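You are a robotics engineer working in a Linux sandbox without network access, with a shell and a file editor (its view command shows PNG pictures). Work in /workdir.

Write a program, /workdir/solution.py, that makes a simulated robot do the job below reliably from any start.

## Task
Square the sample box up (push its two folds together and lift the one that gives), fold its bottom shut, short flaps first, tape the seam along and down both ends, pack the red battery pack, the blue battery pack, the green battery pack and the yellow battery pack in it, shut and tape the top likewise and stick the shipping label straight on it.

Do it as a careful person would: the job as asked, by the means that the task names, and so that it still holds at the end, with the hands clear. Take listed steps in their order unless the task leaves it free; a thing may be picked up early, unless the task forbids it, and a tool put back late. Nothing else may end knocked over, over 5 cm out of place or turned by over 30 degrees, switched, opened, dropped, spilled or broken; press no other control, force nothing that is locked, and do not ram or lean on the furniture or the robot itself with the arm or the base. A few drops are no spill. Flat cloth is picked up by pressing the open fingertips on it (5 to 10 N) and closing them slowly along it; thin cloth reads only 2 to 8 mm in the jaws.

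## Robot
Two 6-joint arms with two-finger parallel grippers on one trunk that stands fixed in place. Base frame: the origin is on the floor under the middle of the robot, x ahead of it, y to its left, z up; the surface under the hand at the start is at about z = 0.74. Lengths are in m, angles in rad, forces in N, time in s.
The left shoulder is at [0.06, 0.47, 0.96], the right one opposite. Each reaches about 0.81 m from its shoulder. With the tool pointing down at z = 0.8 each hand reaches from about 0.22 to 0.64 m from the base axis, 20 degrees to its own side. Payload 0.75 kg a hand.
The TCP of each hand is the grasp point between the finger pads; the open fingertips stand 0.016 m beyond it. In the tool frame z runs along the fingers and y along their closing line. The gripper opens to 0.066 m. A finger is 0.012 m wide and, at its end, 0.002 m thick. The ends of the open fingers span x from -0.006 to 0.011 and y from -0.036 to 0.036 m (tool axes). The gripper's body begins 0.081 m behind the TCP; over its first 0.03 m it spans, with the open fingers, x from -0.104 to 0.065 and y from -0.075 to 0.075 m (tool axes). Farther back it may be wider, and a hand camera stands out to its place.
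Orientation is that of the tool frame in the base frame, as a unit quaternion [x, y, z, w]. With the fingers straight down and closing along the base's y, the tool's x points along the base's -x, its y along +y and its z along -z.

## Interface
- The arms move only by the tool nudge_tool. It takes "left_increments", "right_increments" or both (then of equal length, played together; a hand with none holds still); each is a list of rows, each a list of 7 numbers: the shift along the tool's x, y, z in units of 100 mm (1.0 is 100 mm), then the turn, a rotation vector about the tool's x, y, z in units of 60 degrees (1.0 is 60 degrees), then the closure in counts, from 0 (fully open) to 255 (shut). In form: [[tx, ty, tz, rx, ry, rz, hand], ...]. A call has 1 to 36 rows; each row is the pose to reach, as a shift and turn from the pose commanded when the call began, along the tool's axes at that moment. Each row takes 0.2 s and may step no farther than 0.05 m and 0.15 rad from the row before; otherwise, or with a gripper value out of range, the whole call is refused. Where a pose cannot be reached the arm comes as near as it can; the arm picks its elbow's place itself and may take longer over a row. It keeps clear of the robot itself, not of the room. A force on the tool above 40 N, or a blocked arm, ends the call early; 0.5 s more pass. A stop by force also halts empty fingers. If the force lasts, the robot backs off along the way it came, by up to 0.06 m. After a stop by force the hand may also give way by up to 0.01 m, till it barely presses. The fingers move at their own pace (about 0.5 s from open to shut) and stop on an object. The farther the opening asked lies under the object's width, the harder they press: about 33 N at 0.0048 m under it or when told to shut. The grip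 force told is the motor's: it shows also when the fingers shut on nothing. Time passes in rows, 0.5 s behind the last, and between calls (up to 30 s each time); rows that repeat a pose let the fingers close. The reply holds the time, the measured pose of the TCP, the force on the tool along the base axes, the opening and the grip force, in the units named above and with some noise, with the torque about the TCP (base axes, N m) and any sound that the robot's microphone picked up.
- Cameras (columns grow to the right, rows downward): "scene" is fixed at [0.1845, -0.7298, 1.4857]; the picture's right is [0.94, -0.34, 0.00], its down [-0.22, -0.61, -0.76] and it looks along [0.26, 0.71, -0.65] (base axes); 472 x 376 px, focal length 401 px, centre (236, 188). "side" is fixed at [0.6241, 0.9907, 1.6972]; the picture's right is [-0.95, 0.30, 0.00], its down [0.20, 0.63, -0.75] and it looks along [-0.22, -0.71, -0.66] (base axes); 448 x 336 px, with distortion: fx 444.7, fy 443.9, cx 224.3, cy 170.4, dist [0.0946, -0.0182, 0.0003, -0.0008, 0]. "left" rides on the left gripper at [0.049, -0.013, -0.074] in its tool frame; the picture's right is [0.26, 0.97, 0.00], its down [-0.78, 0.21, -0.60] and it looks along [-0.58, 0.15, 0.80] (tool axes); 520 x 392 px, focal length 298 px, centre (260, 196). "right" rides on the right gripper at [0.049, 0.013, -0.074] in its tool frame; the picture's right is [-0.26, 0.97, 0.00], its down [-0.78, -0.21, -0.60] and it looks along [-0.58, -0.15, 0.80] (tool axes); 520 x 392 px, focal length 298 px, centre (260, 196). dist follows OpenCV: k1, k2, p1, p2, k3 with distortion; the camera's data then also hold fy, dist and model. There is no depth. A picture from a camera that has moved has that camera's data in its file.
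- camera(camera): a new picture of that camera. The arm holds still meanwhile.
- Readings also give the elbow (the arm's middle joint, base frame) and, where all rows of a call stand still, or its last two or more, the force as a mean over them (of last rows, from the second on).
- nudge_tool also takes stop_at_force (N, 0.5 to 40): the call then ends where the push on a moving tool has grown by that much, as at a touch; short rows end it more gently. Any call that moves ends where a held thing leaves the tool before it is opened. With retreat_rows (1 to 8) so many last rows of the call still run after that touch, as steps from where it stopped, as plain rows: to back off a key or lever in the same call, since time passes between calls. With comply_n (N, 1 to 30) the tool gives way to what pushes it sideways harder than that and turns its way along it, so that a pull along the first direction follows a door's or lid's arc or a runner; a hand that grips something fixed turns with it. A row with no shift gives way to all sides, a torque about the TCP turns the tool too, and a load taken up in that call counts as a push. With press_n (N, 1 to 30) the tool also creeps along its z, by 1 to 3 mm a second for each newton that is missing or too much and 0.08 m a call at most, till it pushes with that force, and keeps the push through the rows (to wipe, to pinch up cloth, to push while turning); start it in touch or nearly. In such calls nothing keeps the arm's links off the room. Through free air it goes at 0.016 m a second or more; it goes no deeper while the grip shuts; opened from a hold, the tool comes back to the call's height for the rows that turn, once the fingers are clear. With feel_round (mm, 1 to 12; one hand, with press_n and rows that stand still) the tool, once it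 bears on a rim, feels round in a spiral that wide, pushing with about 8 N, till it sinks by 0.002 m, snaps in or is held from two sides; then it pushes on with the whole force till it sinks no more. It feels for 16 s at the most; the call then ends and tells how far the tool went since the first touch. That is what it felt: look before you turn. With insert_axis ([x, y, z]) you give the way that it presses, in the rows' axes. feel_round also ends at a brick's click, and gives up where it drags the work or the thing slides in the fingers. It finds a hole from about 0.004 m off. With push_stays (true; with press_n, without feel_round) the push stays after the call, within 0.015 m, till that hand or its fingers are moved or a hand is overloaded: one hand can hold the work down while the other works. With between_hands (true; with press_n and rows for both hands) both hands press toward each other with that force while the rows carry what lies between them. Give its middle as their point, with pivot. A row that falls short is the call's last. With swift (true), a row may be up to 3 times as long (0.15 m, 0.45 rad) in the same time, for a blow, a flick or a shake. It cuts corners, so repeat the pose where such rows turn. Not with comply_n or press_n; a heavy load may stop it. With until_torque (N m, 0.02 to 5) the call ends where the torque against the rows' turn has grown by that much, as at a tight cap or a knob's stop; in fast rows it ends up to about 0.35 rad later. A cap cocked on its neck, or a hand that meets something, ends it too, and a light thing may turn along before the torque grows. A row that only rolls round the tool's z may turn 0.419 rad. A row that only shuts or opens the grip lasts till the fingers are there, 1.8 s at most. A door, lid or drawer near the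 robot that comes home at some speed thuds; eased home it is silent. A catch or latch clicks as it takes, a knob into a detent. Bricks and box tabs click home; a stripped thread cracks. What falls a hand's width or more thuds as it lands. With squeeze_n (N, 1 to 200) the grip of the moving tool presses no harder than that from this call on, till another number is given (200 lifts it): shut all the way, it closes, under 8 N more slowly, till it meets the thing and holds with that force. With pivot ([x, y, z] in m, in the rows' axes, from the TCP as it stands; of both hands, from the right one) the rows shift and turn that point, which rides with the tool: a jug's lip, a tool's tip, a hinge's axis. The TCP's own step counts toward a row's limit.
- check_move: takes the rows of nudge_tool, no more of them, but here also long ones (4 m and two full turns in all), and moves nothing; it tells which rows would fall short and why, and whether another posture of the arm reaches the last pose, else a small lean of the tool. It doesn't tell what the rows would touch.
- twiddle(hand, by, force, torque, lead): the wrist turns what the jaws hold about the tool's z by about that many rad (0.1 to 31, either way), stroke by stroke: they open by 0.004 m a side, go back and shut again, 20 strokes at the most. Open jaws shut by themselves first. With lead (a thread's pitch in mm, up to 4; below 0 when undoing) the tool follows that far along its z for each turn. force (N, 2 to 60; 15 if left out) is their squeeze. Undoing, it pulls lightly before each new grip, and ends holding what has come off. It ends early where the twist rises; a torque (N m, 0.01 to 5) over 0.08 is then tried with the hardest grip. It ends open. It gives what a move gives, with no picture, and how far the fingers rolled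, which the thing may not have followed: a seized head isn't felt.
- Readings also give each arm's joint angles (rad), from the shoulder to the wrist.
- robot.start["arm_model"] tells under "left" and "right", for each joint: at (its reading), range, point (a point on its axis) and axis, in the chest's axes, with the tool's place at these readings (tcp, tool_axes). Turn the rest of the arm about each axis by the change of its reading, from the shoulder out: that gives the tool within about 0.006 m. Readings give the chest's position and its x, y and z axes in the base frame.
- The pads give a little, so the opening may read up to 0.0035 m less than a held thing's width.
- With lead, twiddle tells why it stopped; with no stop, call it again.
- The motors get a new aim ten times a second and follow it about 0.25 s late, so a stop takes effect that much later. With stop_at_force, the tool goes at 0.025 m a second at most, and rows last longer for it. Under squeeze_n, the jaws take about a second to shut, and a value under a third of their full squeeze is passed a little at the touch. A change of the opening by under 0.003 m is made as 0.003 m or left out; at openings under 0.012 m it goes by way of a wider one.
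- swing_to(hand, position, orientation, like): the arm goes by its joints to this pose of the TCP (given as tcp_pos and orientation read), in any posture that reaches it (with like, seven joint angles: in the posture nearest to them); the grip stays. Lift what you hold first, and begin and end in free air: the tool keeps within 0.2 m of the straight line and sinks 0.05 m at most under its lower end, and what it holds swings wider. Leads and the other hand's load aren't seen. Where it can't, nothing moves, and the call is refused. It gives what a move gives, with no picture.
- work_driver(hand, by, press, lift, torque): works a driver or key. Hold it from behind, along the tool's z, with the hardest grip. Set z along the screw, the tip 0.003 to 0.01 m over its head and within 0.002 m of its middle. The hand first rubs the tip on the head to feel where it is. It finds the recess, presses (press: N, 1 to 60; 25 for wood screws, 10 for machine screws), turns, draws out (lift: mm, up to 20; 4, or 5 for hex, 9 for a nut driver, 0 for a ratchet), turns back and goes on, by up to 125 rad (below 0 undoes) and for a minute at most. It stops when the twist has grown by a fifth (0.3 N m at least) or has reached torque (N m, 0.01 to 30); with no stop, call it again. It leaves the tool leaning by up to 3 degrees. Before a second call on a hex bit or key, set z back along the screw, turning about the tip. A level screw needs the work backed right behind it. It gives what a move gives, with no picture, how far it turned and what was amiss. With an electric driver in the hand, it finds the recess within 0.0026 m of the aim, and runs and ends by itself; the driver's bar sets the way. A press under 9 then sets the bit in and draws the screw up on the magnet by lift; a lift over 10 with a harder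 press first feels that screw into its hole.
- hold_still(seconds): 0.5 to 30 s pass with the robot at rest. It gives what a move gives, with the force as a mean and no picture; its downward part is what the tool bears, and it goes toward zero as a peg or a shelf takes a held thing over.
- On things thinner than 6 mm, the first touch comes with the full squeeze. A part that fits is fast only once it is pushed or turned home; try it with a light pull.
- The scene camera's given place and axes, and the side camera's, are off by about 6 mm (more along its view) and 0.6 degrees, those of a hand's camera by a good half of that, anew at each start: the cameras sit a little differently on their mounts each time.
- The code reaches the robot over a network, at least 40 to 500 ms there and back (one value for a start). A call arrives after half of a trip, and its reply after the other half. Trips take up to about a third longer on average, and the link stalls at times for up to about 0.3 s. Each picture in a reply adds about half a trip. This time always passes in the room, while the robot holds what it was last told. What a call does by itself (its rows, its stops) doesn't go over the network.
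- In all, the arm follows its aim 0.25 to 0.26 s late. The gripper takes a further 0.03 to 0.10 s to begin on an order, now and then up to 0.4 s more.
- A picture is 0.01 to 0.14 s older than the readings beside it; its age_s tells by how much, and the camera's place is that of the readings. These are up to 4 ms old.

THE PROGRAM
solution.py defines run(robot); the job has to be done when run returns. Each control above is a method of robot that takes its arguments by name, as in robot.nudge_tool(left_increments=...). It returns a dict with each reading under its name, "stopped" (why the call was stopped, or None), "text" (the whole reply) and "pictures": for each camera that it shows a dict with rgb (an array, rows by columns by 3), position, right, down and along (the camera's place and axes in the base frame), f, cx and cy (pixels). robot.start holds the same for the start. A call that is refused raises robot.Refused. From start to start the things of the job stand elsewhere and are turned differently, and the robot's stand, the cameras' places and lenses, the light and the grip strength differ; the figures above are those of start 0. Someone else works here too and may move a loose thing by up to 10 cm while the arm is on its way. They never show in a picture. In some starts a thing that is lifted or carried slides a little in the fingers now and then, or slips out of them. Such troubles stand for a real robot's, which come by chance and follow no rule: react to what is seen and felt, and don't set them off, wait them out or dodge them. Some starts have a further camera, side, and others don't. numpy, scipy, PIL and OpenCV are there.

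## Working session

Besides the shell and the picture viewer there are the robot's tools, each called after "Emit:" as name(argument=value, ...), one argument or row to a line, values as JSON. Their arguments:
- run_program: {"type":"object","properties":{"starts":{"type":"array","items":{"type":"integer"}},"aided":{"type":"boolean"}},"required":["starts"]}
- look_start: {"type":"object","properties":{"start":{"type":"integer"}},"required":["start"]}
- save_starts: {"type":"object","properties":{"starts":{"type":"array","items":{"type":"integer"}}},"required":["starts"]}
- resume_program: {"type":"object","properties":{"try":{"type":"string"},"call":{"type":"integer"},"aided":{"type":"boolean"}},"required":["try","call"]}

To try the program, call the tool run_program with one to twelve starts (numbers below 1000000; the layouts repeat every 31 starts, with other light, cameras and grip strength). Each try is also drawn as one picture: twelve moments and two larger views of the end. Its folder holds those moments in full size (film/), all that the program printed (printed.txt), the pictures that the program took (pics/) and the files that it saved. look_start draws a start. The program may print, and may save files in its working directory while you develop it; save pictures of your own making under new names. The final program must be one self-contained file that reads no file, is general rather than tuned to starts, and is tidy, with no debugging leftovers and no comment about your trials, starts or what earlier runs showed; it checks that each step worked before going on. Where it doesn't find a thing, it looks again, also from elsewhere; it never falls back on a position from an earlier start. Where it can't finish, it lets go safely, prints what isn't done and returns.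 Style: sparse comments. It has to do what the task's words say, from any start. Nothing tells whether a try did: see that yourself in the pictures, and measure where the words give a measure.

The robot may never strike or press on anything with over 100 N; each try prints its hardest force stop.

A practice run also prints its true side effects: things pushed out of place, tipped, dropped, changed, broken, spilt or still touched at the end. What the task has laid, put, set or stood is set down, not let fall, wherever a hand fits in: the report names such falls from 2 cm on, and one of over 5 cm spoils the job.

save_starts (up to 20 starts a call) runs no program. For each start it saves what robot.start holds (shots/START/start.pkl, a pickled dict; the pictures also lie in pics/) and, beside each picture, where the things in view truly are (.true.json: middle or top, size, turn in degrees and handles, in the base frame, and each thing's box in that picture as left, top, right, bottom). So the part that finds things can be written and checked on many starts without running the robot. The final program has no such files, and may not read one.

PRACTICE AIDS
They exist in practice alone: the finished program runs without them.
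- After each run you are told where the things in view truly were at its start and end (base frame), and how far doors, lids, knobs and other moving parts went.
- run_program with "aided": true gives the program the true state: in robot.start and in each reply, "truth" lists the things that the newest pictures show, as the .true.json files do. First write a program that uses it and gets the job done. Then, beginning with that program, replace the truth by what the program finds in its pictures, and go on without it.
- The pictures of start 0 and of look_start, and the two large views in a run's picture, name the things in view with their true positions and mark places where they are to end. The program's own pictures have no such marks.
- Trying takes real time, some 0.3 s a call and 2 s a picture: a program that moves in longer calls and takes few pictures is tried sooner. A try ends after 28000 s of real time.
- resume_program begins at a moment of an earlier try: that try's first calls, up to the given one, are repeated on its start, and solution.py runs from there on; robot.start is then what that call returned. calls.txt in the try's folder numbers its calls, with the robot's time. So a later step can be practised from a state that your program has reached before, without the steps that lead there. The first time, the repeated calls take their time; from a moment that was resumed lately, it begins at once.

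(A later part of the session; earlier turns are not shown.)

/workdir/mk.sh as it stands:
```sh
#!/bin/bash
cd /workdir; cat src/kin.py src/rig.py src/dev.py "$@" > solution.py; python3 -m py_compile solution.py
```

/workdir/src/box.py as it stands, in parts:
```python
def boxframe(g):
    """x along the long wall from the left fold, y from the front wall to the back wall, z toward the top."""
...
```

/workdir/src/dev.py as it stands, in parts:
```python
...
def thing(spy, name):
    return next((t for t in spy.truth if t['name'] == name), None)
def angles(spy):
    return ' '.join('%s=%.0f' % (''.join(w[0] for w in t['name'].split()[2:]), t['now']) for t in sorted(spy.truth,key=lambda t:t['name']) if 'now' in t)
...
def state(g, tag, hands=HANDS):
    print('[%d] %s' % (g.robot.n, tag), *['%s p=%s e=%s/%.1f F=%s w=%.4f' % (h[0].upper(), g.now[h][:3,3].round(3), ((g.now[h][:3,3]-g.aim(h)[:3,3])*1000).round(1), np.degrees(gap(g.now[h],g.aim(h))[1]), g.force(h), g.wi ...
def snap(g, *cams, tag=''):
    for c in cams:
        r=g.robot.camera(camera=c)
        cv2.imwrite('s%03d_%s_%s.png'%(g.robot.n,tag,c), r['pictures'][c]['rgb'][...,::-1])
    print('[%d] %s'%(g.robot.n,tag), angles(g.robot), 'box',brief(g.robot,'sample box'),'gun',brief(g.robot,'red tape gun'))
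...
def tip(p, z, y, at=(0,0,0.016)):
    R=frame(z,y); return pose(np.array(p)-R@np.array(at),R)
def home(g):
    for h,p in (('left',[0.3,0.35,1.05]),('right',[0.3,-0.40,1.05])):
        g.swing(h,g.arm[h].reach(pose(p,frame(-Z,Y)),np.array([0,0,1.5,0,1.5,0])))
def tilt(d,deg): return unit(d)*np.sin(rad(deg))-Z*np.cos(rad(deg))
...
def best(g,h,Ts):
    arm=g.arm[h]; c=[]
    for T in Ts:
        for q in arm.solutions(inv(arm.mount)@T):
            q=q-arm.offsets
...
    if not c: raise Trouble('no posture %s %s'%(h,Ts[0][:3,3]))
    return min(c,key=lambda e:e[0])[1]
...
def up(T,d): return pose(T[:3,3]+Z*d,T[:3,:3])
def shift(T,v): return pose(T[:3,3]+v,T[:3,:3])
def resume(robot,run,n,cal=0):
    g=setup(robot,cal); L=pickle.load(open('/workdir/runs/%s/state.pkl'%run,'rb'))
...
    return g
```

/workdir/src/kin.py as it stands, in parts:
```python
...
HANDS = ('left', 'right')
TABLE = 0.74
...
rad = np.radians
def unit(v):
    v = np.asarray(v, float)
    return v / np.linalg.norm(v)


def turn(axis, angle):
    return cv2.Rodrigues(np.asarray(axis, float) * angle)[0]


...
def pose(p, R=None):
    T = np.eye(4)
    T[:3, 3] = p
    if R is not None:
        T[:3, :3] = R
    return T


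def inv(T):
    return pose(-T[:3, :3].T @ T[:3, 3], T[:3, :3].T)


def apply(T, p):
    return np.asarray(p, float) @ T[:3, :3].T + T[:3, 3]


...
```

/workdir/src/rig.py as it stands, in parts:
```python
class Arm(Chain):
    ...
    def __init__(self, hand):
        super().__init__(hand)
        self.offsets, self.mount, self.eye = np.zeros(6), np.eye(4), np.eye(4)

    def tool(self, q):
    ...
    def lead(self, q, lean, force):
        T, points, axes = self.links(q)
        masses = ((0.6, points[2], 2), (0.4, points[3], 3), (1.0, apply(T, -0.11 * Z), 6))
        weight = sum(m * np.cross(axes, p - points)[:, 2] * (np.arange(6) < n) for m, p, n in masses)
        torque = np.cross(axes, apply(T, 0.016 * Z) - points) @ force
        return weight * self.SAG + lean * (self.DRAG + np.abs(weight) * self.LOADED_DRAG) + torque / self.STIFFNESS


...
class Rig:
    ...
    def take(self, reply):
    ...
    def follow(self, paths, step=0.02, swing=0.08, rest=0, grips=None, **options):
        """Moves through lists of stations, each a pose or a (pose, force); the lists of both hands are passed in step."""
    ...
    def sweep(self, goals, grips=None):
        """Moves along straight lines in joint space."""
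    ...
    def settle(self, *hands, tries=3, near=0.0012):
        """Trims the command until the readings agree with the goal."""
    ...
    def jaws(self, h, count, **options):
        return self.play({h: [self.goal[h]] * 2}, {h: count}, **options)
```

View /workdir/v/a.png

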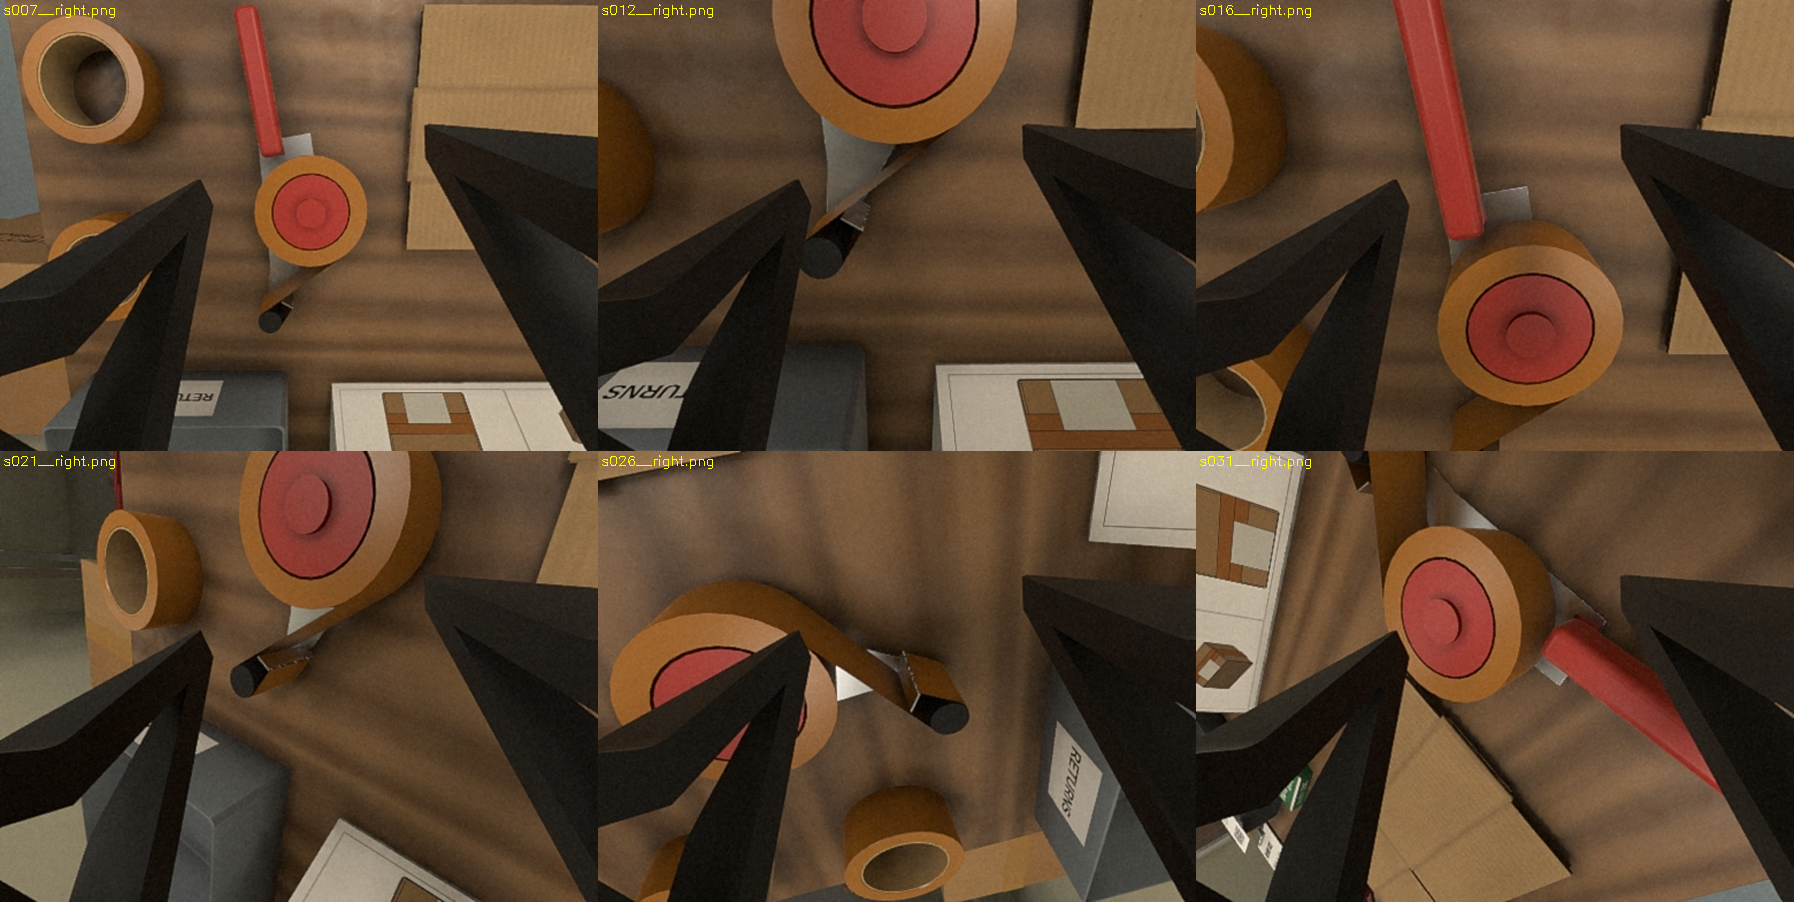

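```bash
cd /workdir && python3 - <<'EOF'
s=open('src/rig.py').read()
s=s.replace("self.offsets, self.mount, self.eye = np.zeros(6), np.eye(4), np.eye(4)","self.offsets, self.mount, self.eye = np.zeros(6), np.eye(4), np.eye(4)\n        self.point, self.load, self.centre = 0.016 * Z, 0.0, np.zeros(3)")
s=s.replace("""apply(T, -0.11 * Z), 6))""","""apply(T, -0.11 * Z), 6))""")
s=s.replace("""        torque = np.cross(axes, apply(T, 0.016 * Z) - points) @ force
""","""        torque = np.cross(axes, apply(T, self.point) - points) @ force + np.cross(axes, apply(T, self.centre) - points)[:, 2] * self.load
""")
open('src/rig.py','w').write(s)
EOF
cat >> src/box.py <<'EOF'
def level(B):
    a=B[:3,0]*[1,1,0]
    return unit(a)
def fold_short(g,B,rim,amax=138):
    a=level(B); a=a if a[1]<0 else -a; top=np.r_[B[:2,3],rim-0.0037]
    def P(k,ang,r=0.055,t=22):
        e=k*a; p=top+e*0.1118+(Z*np.cos(rad(ang))-e*np.sin(rad(ang)))*r+(e*np.cos(rad(ang))+Z*np.sin(rad(ang)))*0.002
        return tip(p,tilt(-e,t),-a,(0.003,0,0.016)), -(e*np.cos(rad(ang))+Z*np.sin(rad(ang)))*2.5
    K={'left':-1,'right':1}
    g.sweep({h:shift(P(K[h],0)[0],K[h]*a*0.03+Z*0.06) for h in HANDS},{h:255 for h in HANDS})
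    g.follow({h:shift(P(K[h],0)[0],K[h]*a*0.01) for h in HANDS}); g.settle(*HANDS,near=0.002)
    g.follow({h:[P(K[h],x) for x in np.linspace(5,amax,12)] for h in HANDS},step=0.008,rest=2); state(g,'short'); print(angles(g.robot))
    g.follow({h:[P(K[h],110)[0],up(P(K[h],110)[0],0.13)] for h in HANDS},step=0.01)
def yaw(g,h,B,rim,goal,ang):
    b=np.cross(Z,level(B)); b=b if b[0]>0 else -b
    p=np.r_[B[:2,3],rim+0.05]-b*0.0768
    T=tip(p,-Z,b); g.sweep({h:best(g,h,[up(T,0.07)])},{h:110}); g.follow({h:up(T,0.04)}); g.settle(h); g.follow({h:T},step=0.01); g.jaws(h,255); state(g,'pinch',[h])
    c=np.r_[B[:2,3],0]
    S=[pose(c+(np.r_[goal,0]-c)*t+Z*0.002,turn(Z,ang*t))@pose(-c)@T for t in np.linspace(0,1,9)]
    g.follow({h:S},step=0.008,swing=0.06); g.settle(h,tries=1); state(g,'yawed',[h]); g.jaws(h,110); g.follow({h:up(S[-1],0.08)})
def flap_point(top,b,k,ang,r):
    """b: level direction to the left flap; k=1 left, -1 right."""
    e=k*b; n=e*np.cos(rad(ang))+Z*np.sin(rad(ang))
    return top+e*0.0768+(Z*np.cos(rad(ang))-e*np.sin(rad(ang)))*r+n*0.002,-n
def fold_long(g,B,rim):
    a=level(B); a=a if a[0]>0 else -a; b=np.cross(Z,a); top=np.r_[B[:2,3],rim]
    def R(ang,f=3.5):
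        p,n=flap_point(top+a*0.05,b,-1,ang,0.052); return tip(p,tilt(b,30),b,(0.003,0,0.016)),n*f
    def L(ang,f=3.5):
        p,n=flap_point(top-a*0.04,b,1,ang,0.0535); return tip(p,tilt(a-b,35),a+b,(0.007,0.033,0.016)),n*f
    g.sweep({'right':shift(R(0)[0],-b*0.03+Z*0.05),'left':best(g,'left',[shift(L(0)[0],b*0.015+Z*0.07)])},{'left':0,'right':255})
    g.follow({'right':shift(R(0)[0],-b*0.01),'left':shift(L(0)[0],b*0.01)}); g.settle(*HANDS,near=0.002)
    g.follow({'right':[R(x) for x in np.linspace(5,90,9)],'left':[L(x) for x in np.linspace(5,60,9)]},step=0.008); state(g,'long'); snap(g,'side',tag='long')
    g.follow({'left':[L(70),L(80),L(90),L(90,8)]},step=0.008); state(g,'long'); print(angles(g.robot))
    g.follow({'right':[R(90)[0],shift(R(90)[0],Z*0.1-b*0.06)],'left':[L(90,11)]*2}); state(g,'held'); snap(g,'side','left',tag='held')
EOF
cat > src/e12.py <<'EOF'
def main(robot):
    g=resume(robot,'016_start0',177); snap(g,'side','scene',tag='a'); B=boxframe(g); rim=TABLE+0.166
    fold_short(g,B,rim); home(g); snap(g,'side','scene',tag='short'); B=boxframe(g)
    yaw(g,'right',B,rim,[0.40,-0.06],rad(86)); home(g); snap(g,'side','scene',tag='yawed'); B=boxframe(g)
    t=thing(g.robot,'red tape gun')
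    fold_long(g,B,rim)
    G=pose([0.44,-0.45,TABLE],turn(Z,rad(6))); h='right'
    T=G@tip([-0.052,-0.017,0.009],-Z,Y,(0.003,0,0.016))
    g.sweep({h:best(g,h,[up(T,0.15)])},{h:60}); g.follow({h:up(T,0.06)}); g.settle(h); g.follow({h:T},step=0.01); g.settle(h); g.jaws(h,255); state(g,'gun',[h]); snap(g,'right','side',tag='gun')
    pickle.dump((B,inv(g.now[h])@G),open('gun.pkl','wb'))
    g.follow({h:up(T,0.08)},step=0.008); state(g,'lifted',[h]); g.take(g.robot.hold_still(seconds=2));  state(g,'lifted',[h]); print(g.last['right_wrist_torque']); snap(g,'right','side',tag='lifted'); print(thing(g.robot,'red tape gun'))
EOF
./mk.sh src/box.py src/e12.py
```

```text
(no output)
```

Emit:
resume_program(
  try="016_start0",
  call=177,
  aided=true,
)

```text
start 0: the program ran to its end; ended at 413 s after 44 calls; force stops 2, the hardest at 50 N; side effects: none; picture: runs/017_start0/film.png
truly, at the start (base frame, m): sample box middle [0.406, -0.097, 0.742], turned -71.0 degrees; battery pack middle [0.334, 0.134, 0.75], turned 167.0 degrees; sample box inside top [0.368, -0.11, 0.818], turned -71.0 degrees; battery pack middle [0.301, 0.311, 0.75], turned -67.0 degrees; battery pack middle [0.473, 0.112, 0.75], turned 18.0 degrees; battery pack middle [0.46, 0.237, 0.75], turned 10.0 degrees; shipping label middle [0.607, 0.198, 0.815], turned -85.0 degrees; sample box left bottom flap middle [0.319, -0.09, 0.748], turned to 0.0 degrees (shut 90.0, open 0.0); sample box front bottom flap middle [0.327, -0.124, 0.742], turned to 0.0 degrees (shut 90.0, open 0.0); sample box left wall middle [0.395, -0.064, 0.748], turned to 2.0 degrees (shut 90.0, open 0.0); sample box left top flap middle [0.47, -0.038, 0.748], turned to 0.0 degrees (shut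 90.0, open 0.0); clipboard middle [0.5, 0.375, 0.746], turned -88.0 degrees; sample box back bottom flap middle [0.375, -0.266, 0.751], turned to 0.0 degrees (shut 90.0, open 0.0); sample box front top flap middle [0.485, -0.07, 0.742], turned to 0.0 degrees (shut 90.0, open 0.0); sample box back wall middle [0.454, -0.239, 0.751], turned to 178.0 degrees (shut 90.0, open 0.0); label feeder middle [0.633, 0.2, 0.777], turned -85.0 degrees
truly, at the end (base frame, m): sample box middle [0.455, -0.19, 0.861], turned 13.0 degrees; battery pack middle [0.299, 0.316, 0.77], turned 113.0 degrees; battery pack middle [0.301, 0.311, 0.75], turned -67.0 degrees; battery pack middle [0.457, 0.247, 0.77], turned 1.0 degrees; battery pack middle [0.459, 0.238, 0.75], turned 9.0 degrees; shipping label middle [0.607, 0.198, 0.815], turned -85.0 degrees; sample box left bottom flap middle [0.368, -0.132, 0.913], turned to 74.1 degrees (shut 90.0, open 0.0); sample box back bottom flap middle [0.427, -0.038, 0.944], turned to 0.5 degrees (shut 90.0, open 0.0); sample box left wall middle [0.332, -0.138, 0.861], turned to 87.5 degrees (shut 90.0, open 0.0); sample box back wall middle [0.427, -0.039, 0.861], turned to 92.5 degrees (shut 90.0, open 0.0); red tape gun middle [0.447, -0.457, 0.769], turned 9.0 degrees; sample box left top flap middle [0.331, -0.139, 0.781], turned to -1.1 degrees (shut 90.0, open 0.0); sample box back top flap middle [0.426, -0.032, 0.777], turned to -10.5 degrees (shut 90.0, open 0.0); spare tape roll middle [0.36, -0.635, 0.764], turned 90.0 degrees; sample box right bottom flap middle [0.514, -0.096, 0.913], turned to 74.0 degrees (shut 90.0, open 0.0); sample box front bottom flap middle [0.455, -0.189, 0.945], turned to 0.9 degrees (shut 90.0,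 open 0.0)
truly, parts that move: sample box left bottom flap turns from 90 (shut) to 0 (open) degrees: 0 at the start, 0 to 133.4 on the way, 74.1 at the end; sample box front bottom flap turns from 90 (shut) to 0 (open) degrees: 0 at the start, -0.8 to 6.1 on the way, 0.9 at the end; sample box left wall turns from 90 (shut) to 0 (open) degrees: 2 at the start, 2 to 93.6 on the way, 87.5 at the end; sample box left top flap turns from 90 (shut) to 0 (open) degrees: 0 at the start, -1.1 to 0 on the way, -1.1 at the end; sample box back bottom flap turns from 90 (shut) to 0 (open) degrees: 0 at the start, 0 to 10.9 on the way, 0.5 at the end; sample box front top flap turns from 90 (shut) to 0 (open) degrees: 0 at the start, 0 to 12.7 on the way, 0.1 at the end; sample box back wall turns from 90 (shut) to 0 (open) degrees: 178 at the start, 86.4 to 178 on the way, 92.5 at the end; sample box back top flap turns from 90 (shut) to 0 (open) degrees: 0 at the start, -10.5 to 1.1 on the way, -10.5 at the end
/0.4 F=[-3.8 -2.   4.1] w=0.0024
[200] yawed bbf=1 bw=92 fbf=-1 ftf=1 lbf=74 lw=88 rbf=74 box ([0.395, -0.134, 0.861], -2.0, 90) gun ([0.44, -0.45, 0.769], 6.0, 0)
box [ 0.4    -0.0577  0.8612] x [ 1.   -0.05 -0.  ] bottom [0. 0. 1.] res 0.0022 n=8
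[203] long L p=[ 0.349 -0.033  0.976] e=[14.4 11.4 24.5]/4.5 F=[-10.9  22.1  21. ] w=0.0660 R p=[ 0.496 -0.146  0.924] e=[ 44.5 -53.3   1.9]/6.3 F=[  5.5 -18.8  11.5] w=0.0000
[204] long bbf=11 btf=-7 bw=90 fbf=6 ftf=8 lbf=75 lw=90 rbf=75 rtf=-0 rw=90 box ([0.444, -0.148, 0.861], 16.0, 90) gun None
   [205] stopped in row 6 (left hand): the force on the tool passed its limit at 40 N (the readings are from after the stop); the commanded pose is now the measured one
stopped: stopped in row 6 (left hand): the force on the tool passed its limit at 40 N (the readings are from after the stop); the commanded pose is now the measured one
[205] long L p=[ 0.352 -0.04   0.976] e=[0. 0. 0.]/0.0 F=[-2.3  3.1  3.8] w=0.0660 R p=[ 0.498 -0.154  0.923] e=[ 46.8 -60.8   1.2]/6.8 F=[-1.6 -2.5  2.4] w=0.0000
bbf=11 btf=-2 bw=90 fbf=2 ftf=13 lbf=75 lw=90 rbf=75 rtf=-0 rw=90
[206] held L p=[ 0.33  -0.047  0.914] e=[ -4.1   4.9 -11.2]/1.8 F=[ 0.  -0.7  1. ] w=0.0660 R p=[ 0.487 -0.208  1.036] e=[ 38.1 -55.1  13.7]/7.1 F=[-0.9  0.9 -1.3] w=0.0000
[208] held bbf=0 btf=-10 bw=92 fbf=1 ftf=0 lbf=74 ltf=-1 lw=88 rbf=74 rw=88 box ([0.455, -0.19, 0.861], 13.0, 90) gun None
   [214] stopped in row 6 (right hand): the force on the tool passed its limit at 50 N (the readings are from after the stop); the commanded pose is now the measured one
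stopped: stopped in row 6 (right hand): the force on the tool passed its limit at 50 N (the readings are from after the stop); the commanded pose is now the measured one
[215] gun R p=[ 0.399 -0.496  0.804] e=[-1.8 -0.1  0.1]/0.7 F=[ 1.4 -0.6 -0.8] w=0.0000
[217] gun bbf=0 btf=-10 bw=92 fbf=1 lbf=74 ltf=-1 lw=88 rbf=74 box ([0.455, -0.19, 0.861], 13.0, 90) gun ([0.447, -0.457, 0.769], 9.0, 0)
[218] lifted R p=[ 0.395 -0.473  0.848] e=[ 1.9 -1.3  2.9]/0.5 F=[-0.9  0.4 -1.8] w=0.0000
[219] lifted R p=[ 0.396 -0.473  0.849] e=[ 2.5 -1.   3.7]/0.6 F=[-0.1 -0.3 -1.9] w=0.0000
[0.0, -0.02, 0.04]
[221] lifted bbf=0 btf=-10 bw=92 fbf=1 lbf=74 ltf=-1 lw=88 rbf=74 box ([0.455, -0.19, 0.861], 13.0, 90) gun ([0.447, -0.457, 0.769], 9.0, 0)
{'name': 'red tape gun', 'centre': [0.447, -0.457, 0.769], 'size': [0.307, 0.125, 0.058], 'yaw': 9.0, 'tilt': 0, 'foot_top_z': [0.74, 0.798], 'handles': [[0.357, -0.489, 0.769]]}
```

```bash
cd /workdir; ls; wc -l src/*.py; cat mk.sh; cat src/kin.py
```

```text
__pycache__
an.py
ba.py
ba2.py
ba3.py
ba4.py
cal_0.pkl
cal_8.pkl
fr.py
last.sh
mk.sh
pics
runs
shots
solution.py
src
start0
t0.py
t1.py
t2.py
t3.py
t4.py
t5.py
tab.py
tools.py
v
   72 src/box.py
   84 src/dev.py
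   31 src/e1.py
   36 src/e10.py
   17 src/e11.py
   11 src/e12.py
   15 src/e2.py
   19 src/e3.py
    8 src/e4.py
   27 src/e5.py
   27 src/e6.py
   32 src/e7.py
   17 src/e8.py
    9 src/e9.py
  112 src/kin.py
  148 src/rig.py
   70 src/rig0.py
  735 total
#!/bin/bash
cd /workdir; cat src/kin.py src/rig.py src/dev.py "$@" > solution.py; python3 -m py_compile solution.py
import numpy as np
import cv2
from scipy.optimize import least_squares
from scipy.spatial.transform import Rotation as Rot

HANDS = ('left', 'right')
TABLE = 0.74
X, Y, Z = np.eye(3)
rad = np.radians


def unit(v):
    v = np.asarray(v, float)
    return v / np.linalg.norm(v)


def turn(axis, angle):
    return cv2.Rodrigues(np.asarray(axis, float) * angle)[0]


def rotvec(R):
    return Rot.from_matrix(R).as_rotvec()


def pose(p, R=None):
    T = np.eye(4)
    T[:3, 3] = p
    if R is not None:
        T[:3, :3] = R
    return T


def inv(T):
    return pose(-T[:3, :3].T @ T[:3, 3], T[:3, :3].T)


def apply(T, p):
    return np.asarray(p, float) @ T[:3, :3].T + T[:3, 3]


def frame(z, y):
    z = unit(z)
    y = unit(np.asarray(y, float) - z * np.dot(y, z))
    return np.column_stack([np.cross(y, z), y, z])


def blend(A, B, t):
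    w = rotvec(A[:3, :3].T @ B[:3, :3])
    return pose(A[:3, 3] * (1 - t) + B[:3, 3] * t, A[:3, :3] @ turn(w, t))


def gap(A, B):
    return np.linalg.norm(A[:3, 3] - B[:3, 3]), np.linalg.norm(rotvec(A[:3, :3].T @ B[:3, :3]))


def wrap(a, period=2 * np.pi):
    return (a + period / 2) % period - period / 2


class Chain:
    """Kinematics of one arm: waist, shoulder, elbow and a spherical wrist."""
    UPPER, CRANK, FORE, HAND = 0.30594, 0.1974, 0.30, 0.1998
    LOW = np.array([-3.054, -1.815, 0.035, -3.054, -1.832, -3.054])
    HIGH = np.array([3.054, 1.2217, 3.106, 3.054, 2.199, 3.054])

    def __init__(self, hand):
        self.sign = -1.0 if hand == 'left' else 1.0
        self.base = np.array([0.06, -0.47 * self.sign, 0.96])

    def links(self, q):
        s = self.sign
        R1 = turn(Z, s * q[0])
        elbow = self.base + R1 @ turn(Y, q[1] + self.CRANK) @ Z * self.UPPER
        R3 = R1 @ turn(Y, q[1] + q[2])
        wrist = elbow + R3[:, 2] * self.FORE
        R4 = R3 @ turn(Z, s * q[3])
        R6 = R4 @ turn(Y, q[4]) @ turn(Z, s * q[5])
        T = pose(wrist + R6[:, 2] * self.HAND, R6)
        points = np.array([self.base, self.base, elbow, wrist, wrist, wrist])
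        axes = np.array([s * Z, R1[:, 1], R1[:, 1], s * R3[:, 2], R4[:, 1], s * R6[:, 2]])
        return T, points, axes

    def fk(self, q):
        return self.links(q)[0]

    def jacobian(self, q):
        T, points, axes = self.links(q)
        return np.vstack([np.cross(axes, T[:3, 3] - points).T, axes.T])

    def solutions(self, T):
        s = self.sign
        w = T[:3, 3] - T[:3, 2] * self.HAND - self.base
        d = np.linalg.norm(w)
        if d > self.UPPER + self.FORE - 1e-4 or d < 0.05:
            return []
        a = np.arccos((d * d + self.UPPER ** 2 - self.FORE ** 2) / (2 * d * self.UPPER))
        b = np.arccos((d * d + self.FORE ** 2 - self.UPPER ** 2) / (2 * d * self.FORE))
        yaw, lean = np.arctan2(w[1], w[0]), np.arctan2(np.hypot(w[0], w[1]), w[2])
        q1 = lean - a - self.CRANK
        M = (turn(Z, yaw) @ turn(Y, lean + b)).T @ T[:3, :3]
        bend = np.arccos(np.clip(M[2, 2], -1, 1))
        return [np.array([s * yaw, q1, lean + b - q1, s * np.arctan2(k * M[1, 2], k * M[0, 2]), k * bend,
                          s * np.arctan2(k * M[2, 1], -k * M[2, 0])]) for k in (1, -1)]

    def ik(self, T, near):
        found = [np.r_[q[:3], near[3:] + wrap(q[3:] - near[3:])] for q in self.solutions(T)]
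        return min(found, key=lambda q: np.abs(q - near).sum()) if found else None

    def margin(self, q):
        if q is None:
            return -1.0
        return min((q - self.LOW).min(), (self.HIGH - q).min(), q[2] - self.CRANK - 0.12)
```

```bash
cd /workdir; cat src/rig.py src/dev.py
```

```text
class Arm(Chain):
    """An arm with its calibration: joint offsets, base error and the camera's place on the hand."""
    STIFFNESS = np.array([72.0, 330, 220, 60, 65, 15])
    SAG = np.array([0, 0.0235, 0.025, 0.094, 0.07, 0])
    DRAG = np.array([0.0045, 0.0018, 0.006, 0.003, 0.0025, 0.005])
    LOADED_DRAG = np.array([0, 0.015, 0.007, 0.02, 0, 0])

    def __init__(self, hand):
        super().__init__(hand)
        self.offsets, self.mount, self.eye = np.zeros(6), np.eye(4), np.eye(4)
        self.point, self.load, self.centre = 0.016 * Z, 0.0, np.zeros(3)

    def tool(self, q):
        return self.mount @ self.fk(q + self.offsets)

    def reach(self, T, near):
        q = self.ik(inv(self.mount) @ T, near + self.offsets)
        return None if q is None else q - self.offsets

    def lead(self, q, lean, force):
        T, points, axes = self.links(q)
        masses = ((0.6, points[2], 2), (0.4, points[3], 3), (1.0, apply(T, -0.11 * Z), 6))
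        weight = sum(m * np.cross(axes, p - points)[:, 2] * (np.arange(6) < n) for m, p, n in masses)
        torque = np.cross(axes, apply(T, self.point) - points) @ force + np.cross(axes, apply(T, self.centre) - points)[:, 2] * self.load
        return weight * self.SAG + lean * (self.DRAG + np.abs(weight) * self.LOADED_DRAG) + torque / self.STIFFNESS


class Trouble(Exception):
    pass


class Rig:
    """Both arms, commanded in calibrated base coordinates, with a force that the fingertips are to exert."""

    def __init__(self, robot):
        self.robot = robot
        self.arm = {h: Arm(h) for h in HANDS}
        self.q, self.now, self.width = {}, {}, {}
        self.take(robot.start)
        self.sent, self.goal, self.trim, self.lean, self.push = {}, {}, {}, {}, {}
        self.grip = {h: 0 for h in HANDS}
        for h in HANDS:
            self.restart(h, self.q[h])

    def restart(self, h, q):
        self.sent[h], self.goal[h] = np.array(q, float), np.array(q, float)
        self.trim[h], self.lean[h], self.push[h] = np.zeros(6), np.zeros(6), np.zeros(3)

    def take(self, reply):
        self.last = reply
        for h, arm in self.arm.items():
            rough = np.delete(reply[h + '_joint angles'], 2)
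            q = arm.ik(pose(reply[h + '_tcp_pos'], Rot.from_quat(reply[h + '_orientation']).as_matrix()), rough)
            self.q[h] = q if q is not None and np.abs(q - rough).max() < 0.01 else rough
            self.now[h] = arm.tool(self.q[h])
            self.width[h] = reply[h + '_width']

    def aim(self, h):
        return self.arm[h].tool(self.goal[h])

    def force(self, h):
        return np.array(self.last[h + '_wrist_force'])

    def swing(self, h, q):
        T = self.arm[h].fk(q)
        self.take(self.robot.swing_to(hand=h, position=T[:3, 3].tolist(), like=np.insert(q, 2, 0).tolist(),
                                      orientation=Rot.from_matrix(T[:3, :3]).as_quat().tolist()))
        self.restart(h, q)

    def play(self, tracks, grips=None, pushes=None, **options):
        """Runs joint tracks of equal length, leading each joint by what its load and friction take."""
        count = len(next(iter(tracks.values())))
        for first in range(0, count, 36):
            rows = {}
            for h, track in tracks.items():
                arm = self.arm[h]
                back = inv(arm.fk(self.sent[h]))
                rows[h + '_increments'] = []
                for k in range(first, min(count, first + 36)):
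                    self.lean[h] = np.clip(self.lean[h] + (track[k] - self.goal[h]) / 0.006, -1, 1)
                    self.goal[h] = track[k]
                    if pushes and h in pushes:
                        self.push[h] = pushes[h][k]
                    if grips and h in grips:
                        self.grip[h] = grips[h][k] if np.ndim(grips[h]) else grips[h]
                    self.sent[h] = track[k] + self.trim[h] + arm.lead(track[k], self.lean[h], self.push[h])
                    D = back @ arm.fk(self.sent[h])
                    rows[h + '_increments'].append(np.r_[D[:3, 3] * 10, rotvec(D[:3, :3]) * 3 / np.pi, self.grip[h]].tolist())
            self.take(self.robot.nudge_tool(**rows, **options))
            if self.last['stopped']:
                for h in tracks:
                    self.restart(h, self.q[h])
                print('stopped:', self.last['stopped'])
                return False
        return True

    def track(self, h, poses):
        q, out = self.goal[h], []
        for T in poses:
            q = self.arm[h].reach(T, q)
            if self.arm[h].margin(q) < 0:
                raise Trouble('the %s hand cannot reach %s %s' % (h, T[:3, 3].round(3), q))
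            out.append(q)
        return out

    def follow(self, paths, step=0.02, swing=0.08, rest=0, grips=None, **options):
        """Moves through lists of stations, each a pose or a (pose, force); the lists of both hands are passed in step."""
        legs = {}
        for h, P in paths.items():
            legs[h] = [(self.aim(h), self.push[h])]
            for S in P if isinstance(P, list) else [P]:
                legs[h].append((S[0], np.asarray(S[1], float)) if isinstance(S, tuple) else (S, np.zeros(3)))
        poses, pushes = {h: [] for h in legs}, {h: [] for h in legs}
        for k in range(1, len(next(iter(legs.values())))):
            sizes = [(*gap(P[k - 1][0], P[k][0]), np.linalg.norm(P[k][1] - P[k - 1][1])) for P in legs.values()]
            n = max(1, int(np.ceil((np.array(sizes) / [step, swing, 3.0]).max() - 1e-6)))
            for h, P in legs.items():
                for t in np.arange(1, n + 1) / n:
                    poses[h].append(blend(P[k - 1][0], P[k][0], t))
                    pushes[h].append(P[k - 1][1] * (1 - t) + P[k][1] * t)
        return self.play({h: self.track(h, P + P[-1:] * rest) for h, P in poses.items()}, grips,
                         {h: F + F[-1:] * rest for h, F in pushes.items()}, **options)

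    def sweep(self, goals, grips=None):
        """Moves along straight lines in joint space."""
        goals = {h: q if np.ndim(q) == 1 else self.track(h, [q])[0] for h, q in goals.items()}
        for n in range(1, 200):
            tracks = {h: [self.goal[h] + (q - self.goal[h]) * k / n for k in range(n + 1)] for h, q in goals.items()}
            poses = {h: [self.arm[h].fk(q) for q in Q] for h, Q in tracks.items()}
            if all((np.array(gap(a, b)) < [0.028, 0.1]).all() for P in poses.values() for a, b in zip(P, P[1:])):
                for h in goals:
                    self.trim[h] = self.trim[h] * 0.5
                return self.play({h: Q[1:] for h, Q in tracks.items()}, grips)

    def settle(self, *hands, tries=3, near=0.0012):
        """Trims the command until the readings agree with the goal."""
        for _ in range(tries):
            off = [h for h in hands if (np.array(gap(self.now[h], self.aim(h))) > [near, near * 10]).any()]
            if not off:
                break
            for h in off:
                self.trim[h] = np.clip(self.trim[h] + 0.8 * (self.goal[h] - self.q[h]), -0.08, 0.08)
            self.play({h: [self.goal[h]] for h in off})

    def jaws(self, h, count, **options):
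        return self.play({h: [self.goal[h]] * 2}, {h: count}, **options)
import pickle, time, traceback
np.set_printoptions(suppress=True, linewidth=200, precision=4)
LOG = []; STATE = {}
import copy
class Spy:
    def __init__(self, robot):
        self.r = robot; self.start = robot.start; self.Refused = robot.Refused; self.n = 0; self.truth = robot.start.get('truth'); self.rig=None
    def __getattr__(self, name):
        def call(**k):
            g=self.rig
            if g is not None and name=='camera': STATE[self.n]=copy.deepcopy((g.sent,g.goal,g.trim,g.lean,g.grip,g.push))
            r = getattr(self.r, name)(**k); self.n += 1
            if r.get('truth'): self.truth = r['truth']
            g=self.rig
            LOG.append(dict(n=self.n, call=name, args=k, reply={a:b for a,b in r.items() if a!='text'}, **({} if g is None else dict(q={h:g.q[h].copy() for h in HANDS}, goal={h:g.goal[h].copy() for h in HANDS}, sent={h:g.sent[h].copy() for h in HANDS}))))
            if name!='camera':
                extra=[l for l in r['text'].split('\n') if not l.startswith(('time','left','right','chest','stops so far'))]
                if extra: print('   [%d]'%self.n, ' | '.join(extra)[:300])
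            return r
        return call
def thing(spy, name):
    return next((t for t in spy.truth if t['name'] == name), None)
def angles(spy):
    return ' '.join('%s=%.0f' % (''.join(w[0] for w in t['name'].split()[2:]), t['now']) for t in sorted(spy.truth,key=lambda t:t['name']) if 'now' in t)
def brief(spy, name):
    t=thing(spy,name)
    return None if t is None else (t.get('centre',t.get('top')),t.get('yaw'),t.get('tilt'))
def state(g, tag, hands=HANDS):
    print('[%d] %s' % (g.robot.n, tag), *['%s p=%s e=%s/%.1f F=%s w=%.4f' % (h[0].upper(), g.now[h][:3,3].round(3), ((g.now[h][:3,3]-g.aim(h)[:3,3])*1000).round(1), np.degrees(gap(g.now[h],g.aim(h))[1]), g.force(h), g.width[h]) for h in hands])
def snap(g, *cams, tag=''):
    for c in cams:
        r=g.robot.camera(camera=c)
        cv2.imwrite('s%03d_%s_%s.png'%(g.robot.n,tag,c), r['pictures'][c]['rgb'][...,::-1])
    print('[%d] %s'%(g.robot.n,tag), angles(g.robot), 'box',brief(g.robot,'sample box'),'gun',brief(g.robot,'red tape gun'))
def setup(robot, cal):
    spy=Spy(robot); g=Rig(spy); spy.rig=g
    for h,(o,B,E) in pickle.load(open('/workdir/cal_%s.pkl'%cal,'rb')).items():
        g.arm[h].offsets,g.arm[h].mount,g.arm[h].eye=o,B,E
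    g.take(robot.start)
    return g
def mark(g,name):
    pickle.dump((g.sent,g.goal,g.trim,g.lean,g.grip,g.push),open('mark_%s.pkl'%name,'wb')); print('MARK',name,g.robot.n)
def restore(g,path,n):
    g.sent,g.goal,g.trim,g.lean,g.grip,g.push=pickle.load(open('/workdir/runs/'+path,'rb')); g.robot.n=n
def run(robot):
    try: main(robot)
    except Exception: traceback.print_exc()
    finally: pickle.dump(LOG, open('log.pkl', 'wb')); pickle.dump(STATE, open('state.pkl', 'wb'))
def tip(p, z, y, at=(0,0,0.016)):
    R=frame(z,y); return pose(np.array(p)-R@np.array(at),R)
def home(g):
    for h,p in (('left',[0.3,0.35,1.05]),('right',[0.3,-0.40,1.05])):
        g.swing(h,g.arm[h].reach(pose(p,frame(-Z,Y)),np.array([0,0,1.5,0,1.5,0])))
def tilt(d,deg): return unit(d)*np.sin(rad(deg))-Z*np.cos(rad(deg))
def viewpose(g,h,eye,at,down):
    return pose(eye,frame(np.array(at,float)-eye,down))@inv(g.arm[h].eye)
def touch(g,h,d=0.02,limit=3.0):
    T=g.aim(h); f0=g.force(h)[2]
    for k in range(1,int(d/0.002)+1):
        g.follow({h:pose(T[:3,3]-Z*0.002*k,T[:3,:3])})
        if g.force(h)[2]-f0>limit: break
    state(g,'touched',[h])
def things(g,name): return [t for t in g.robot.truth if t['name']==name]
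def dirof(deg): return np.array([np.cos(rad(deg)),np.sin(rad(deg)),0])
def natural(d): return d if d[1]>0 else -d
def boxpose(g):
    t=thing(g.robot,'sample box inside'); a=rad(t['yaw']); s=np.array([np.cos(a),np.sin(a),0]); u=np.cross(Z,s)
    c=np.array(t['top'])+0.04*u; c[2]=TABLE
    return c,s,u
def best(g,h,Ts):
    arm=g.arm[h]; c=[]
    for T in Ts:
        for q in arm.solutions(inv(arm.mount)@T):
            q=q-arm.offsets
            if arm.margin(q)>0.05: c.append((np.abs(q-g.goal[h])@[1,1,1,1.5,1,0.5]-2*min(arm.margin(q),0.5)+1.5*abs(q[3]),q))
    if not c: raise Trouble('no posture %s %s'%(h,Ts[0][:3,3]))
    return min(c,key=lambda e:e[0])[1]
FLIP=pose([0,0,0],turn(Z,np.pi))
def up(T,d): return pose(T[:3,3]+Z*d,T[:3,:3])
def shift(T,v): return pose(T[:3,3]+v,T[:3,:3])
def resume(robot,run,n,cal=0):
    g=setup(robot,cal); L=pickle.load(open('/workdir/runs/%s/state.pkl'%run,'rb'))
    k=max(i for i in L if i<=n); g.sent,g.goal,g.trim,g.lean,g.grip,g.push=L[k]; g.robot.n=n
    return g
```

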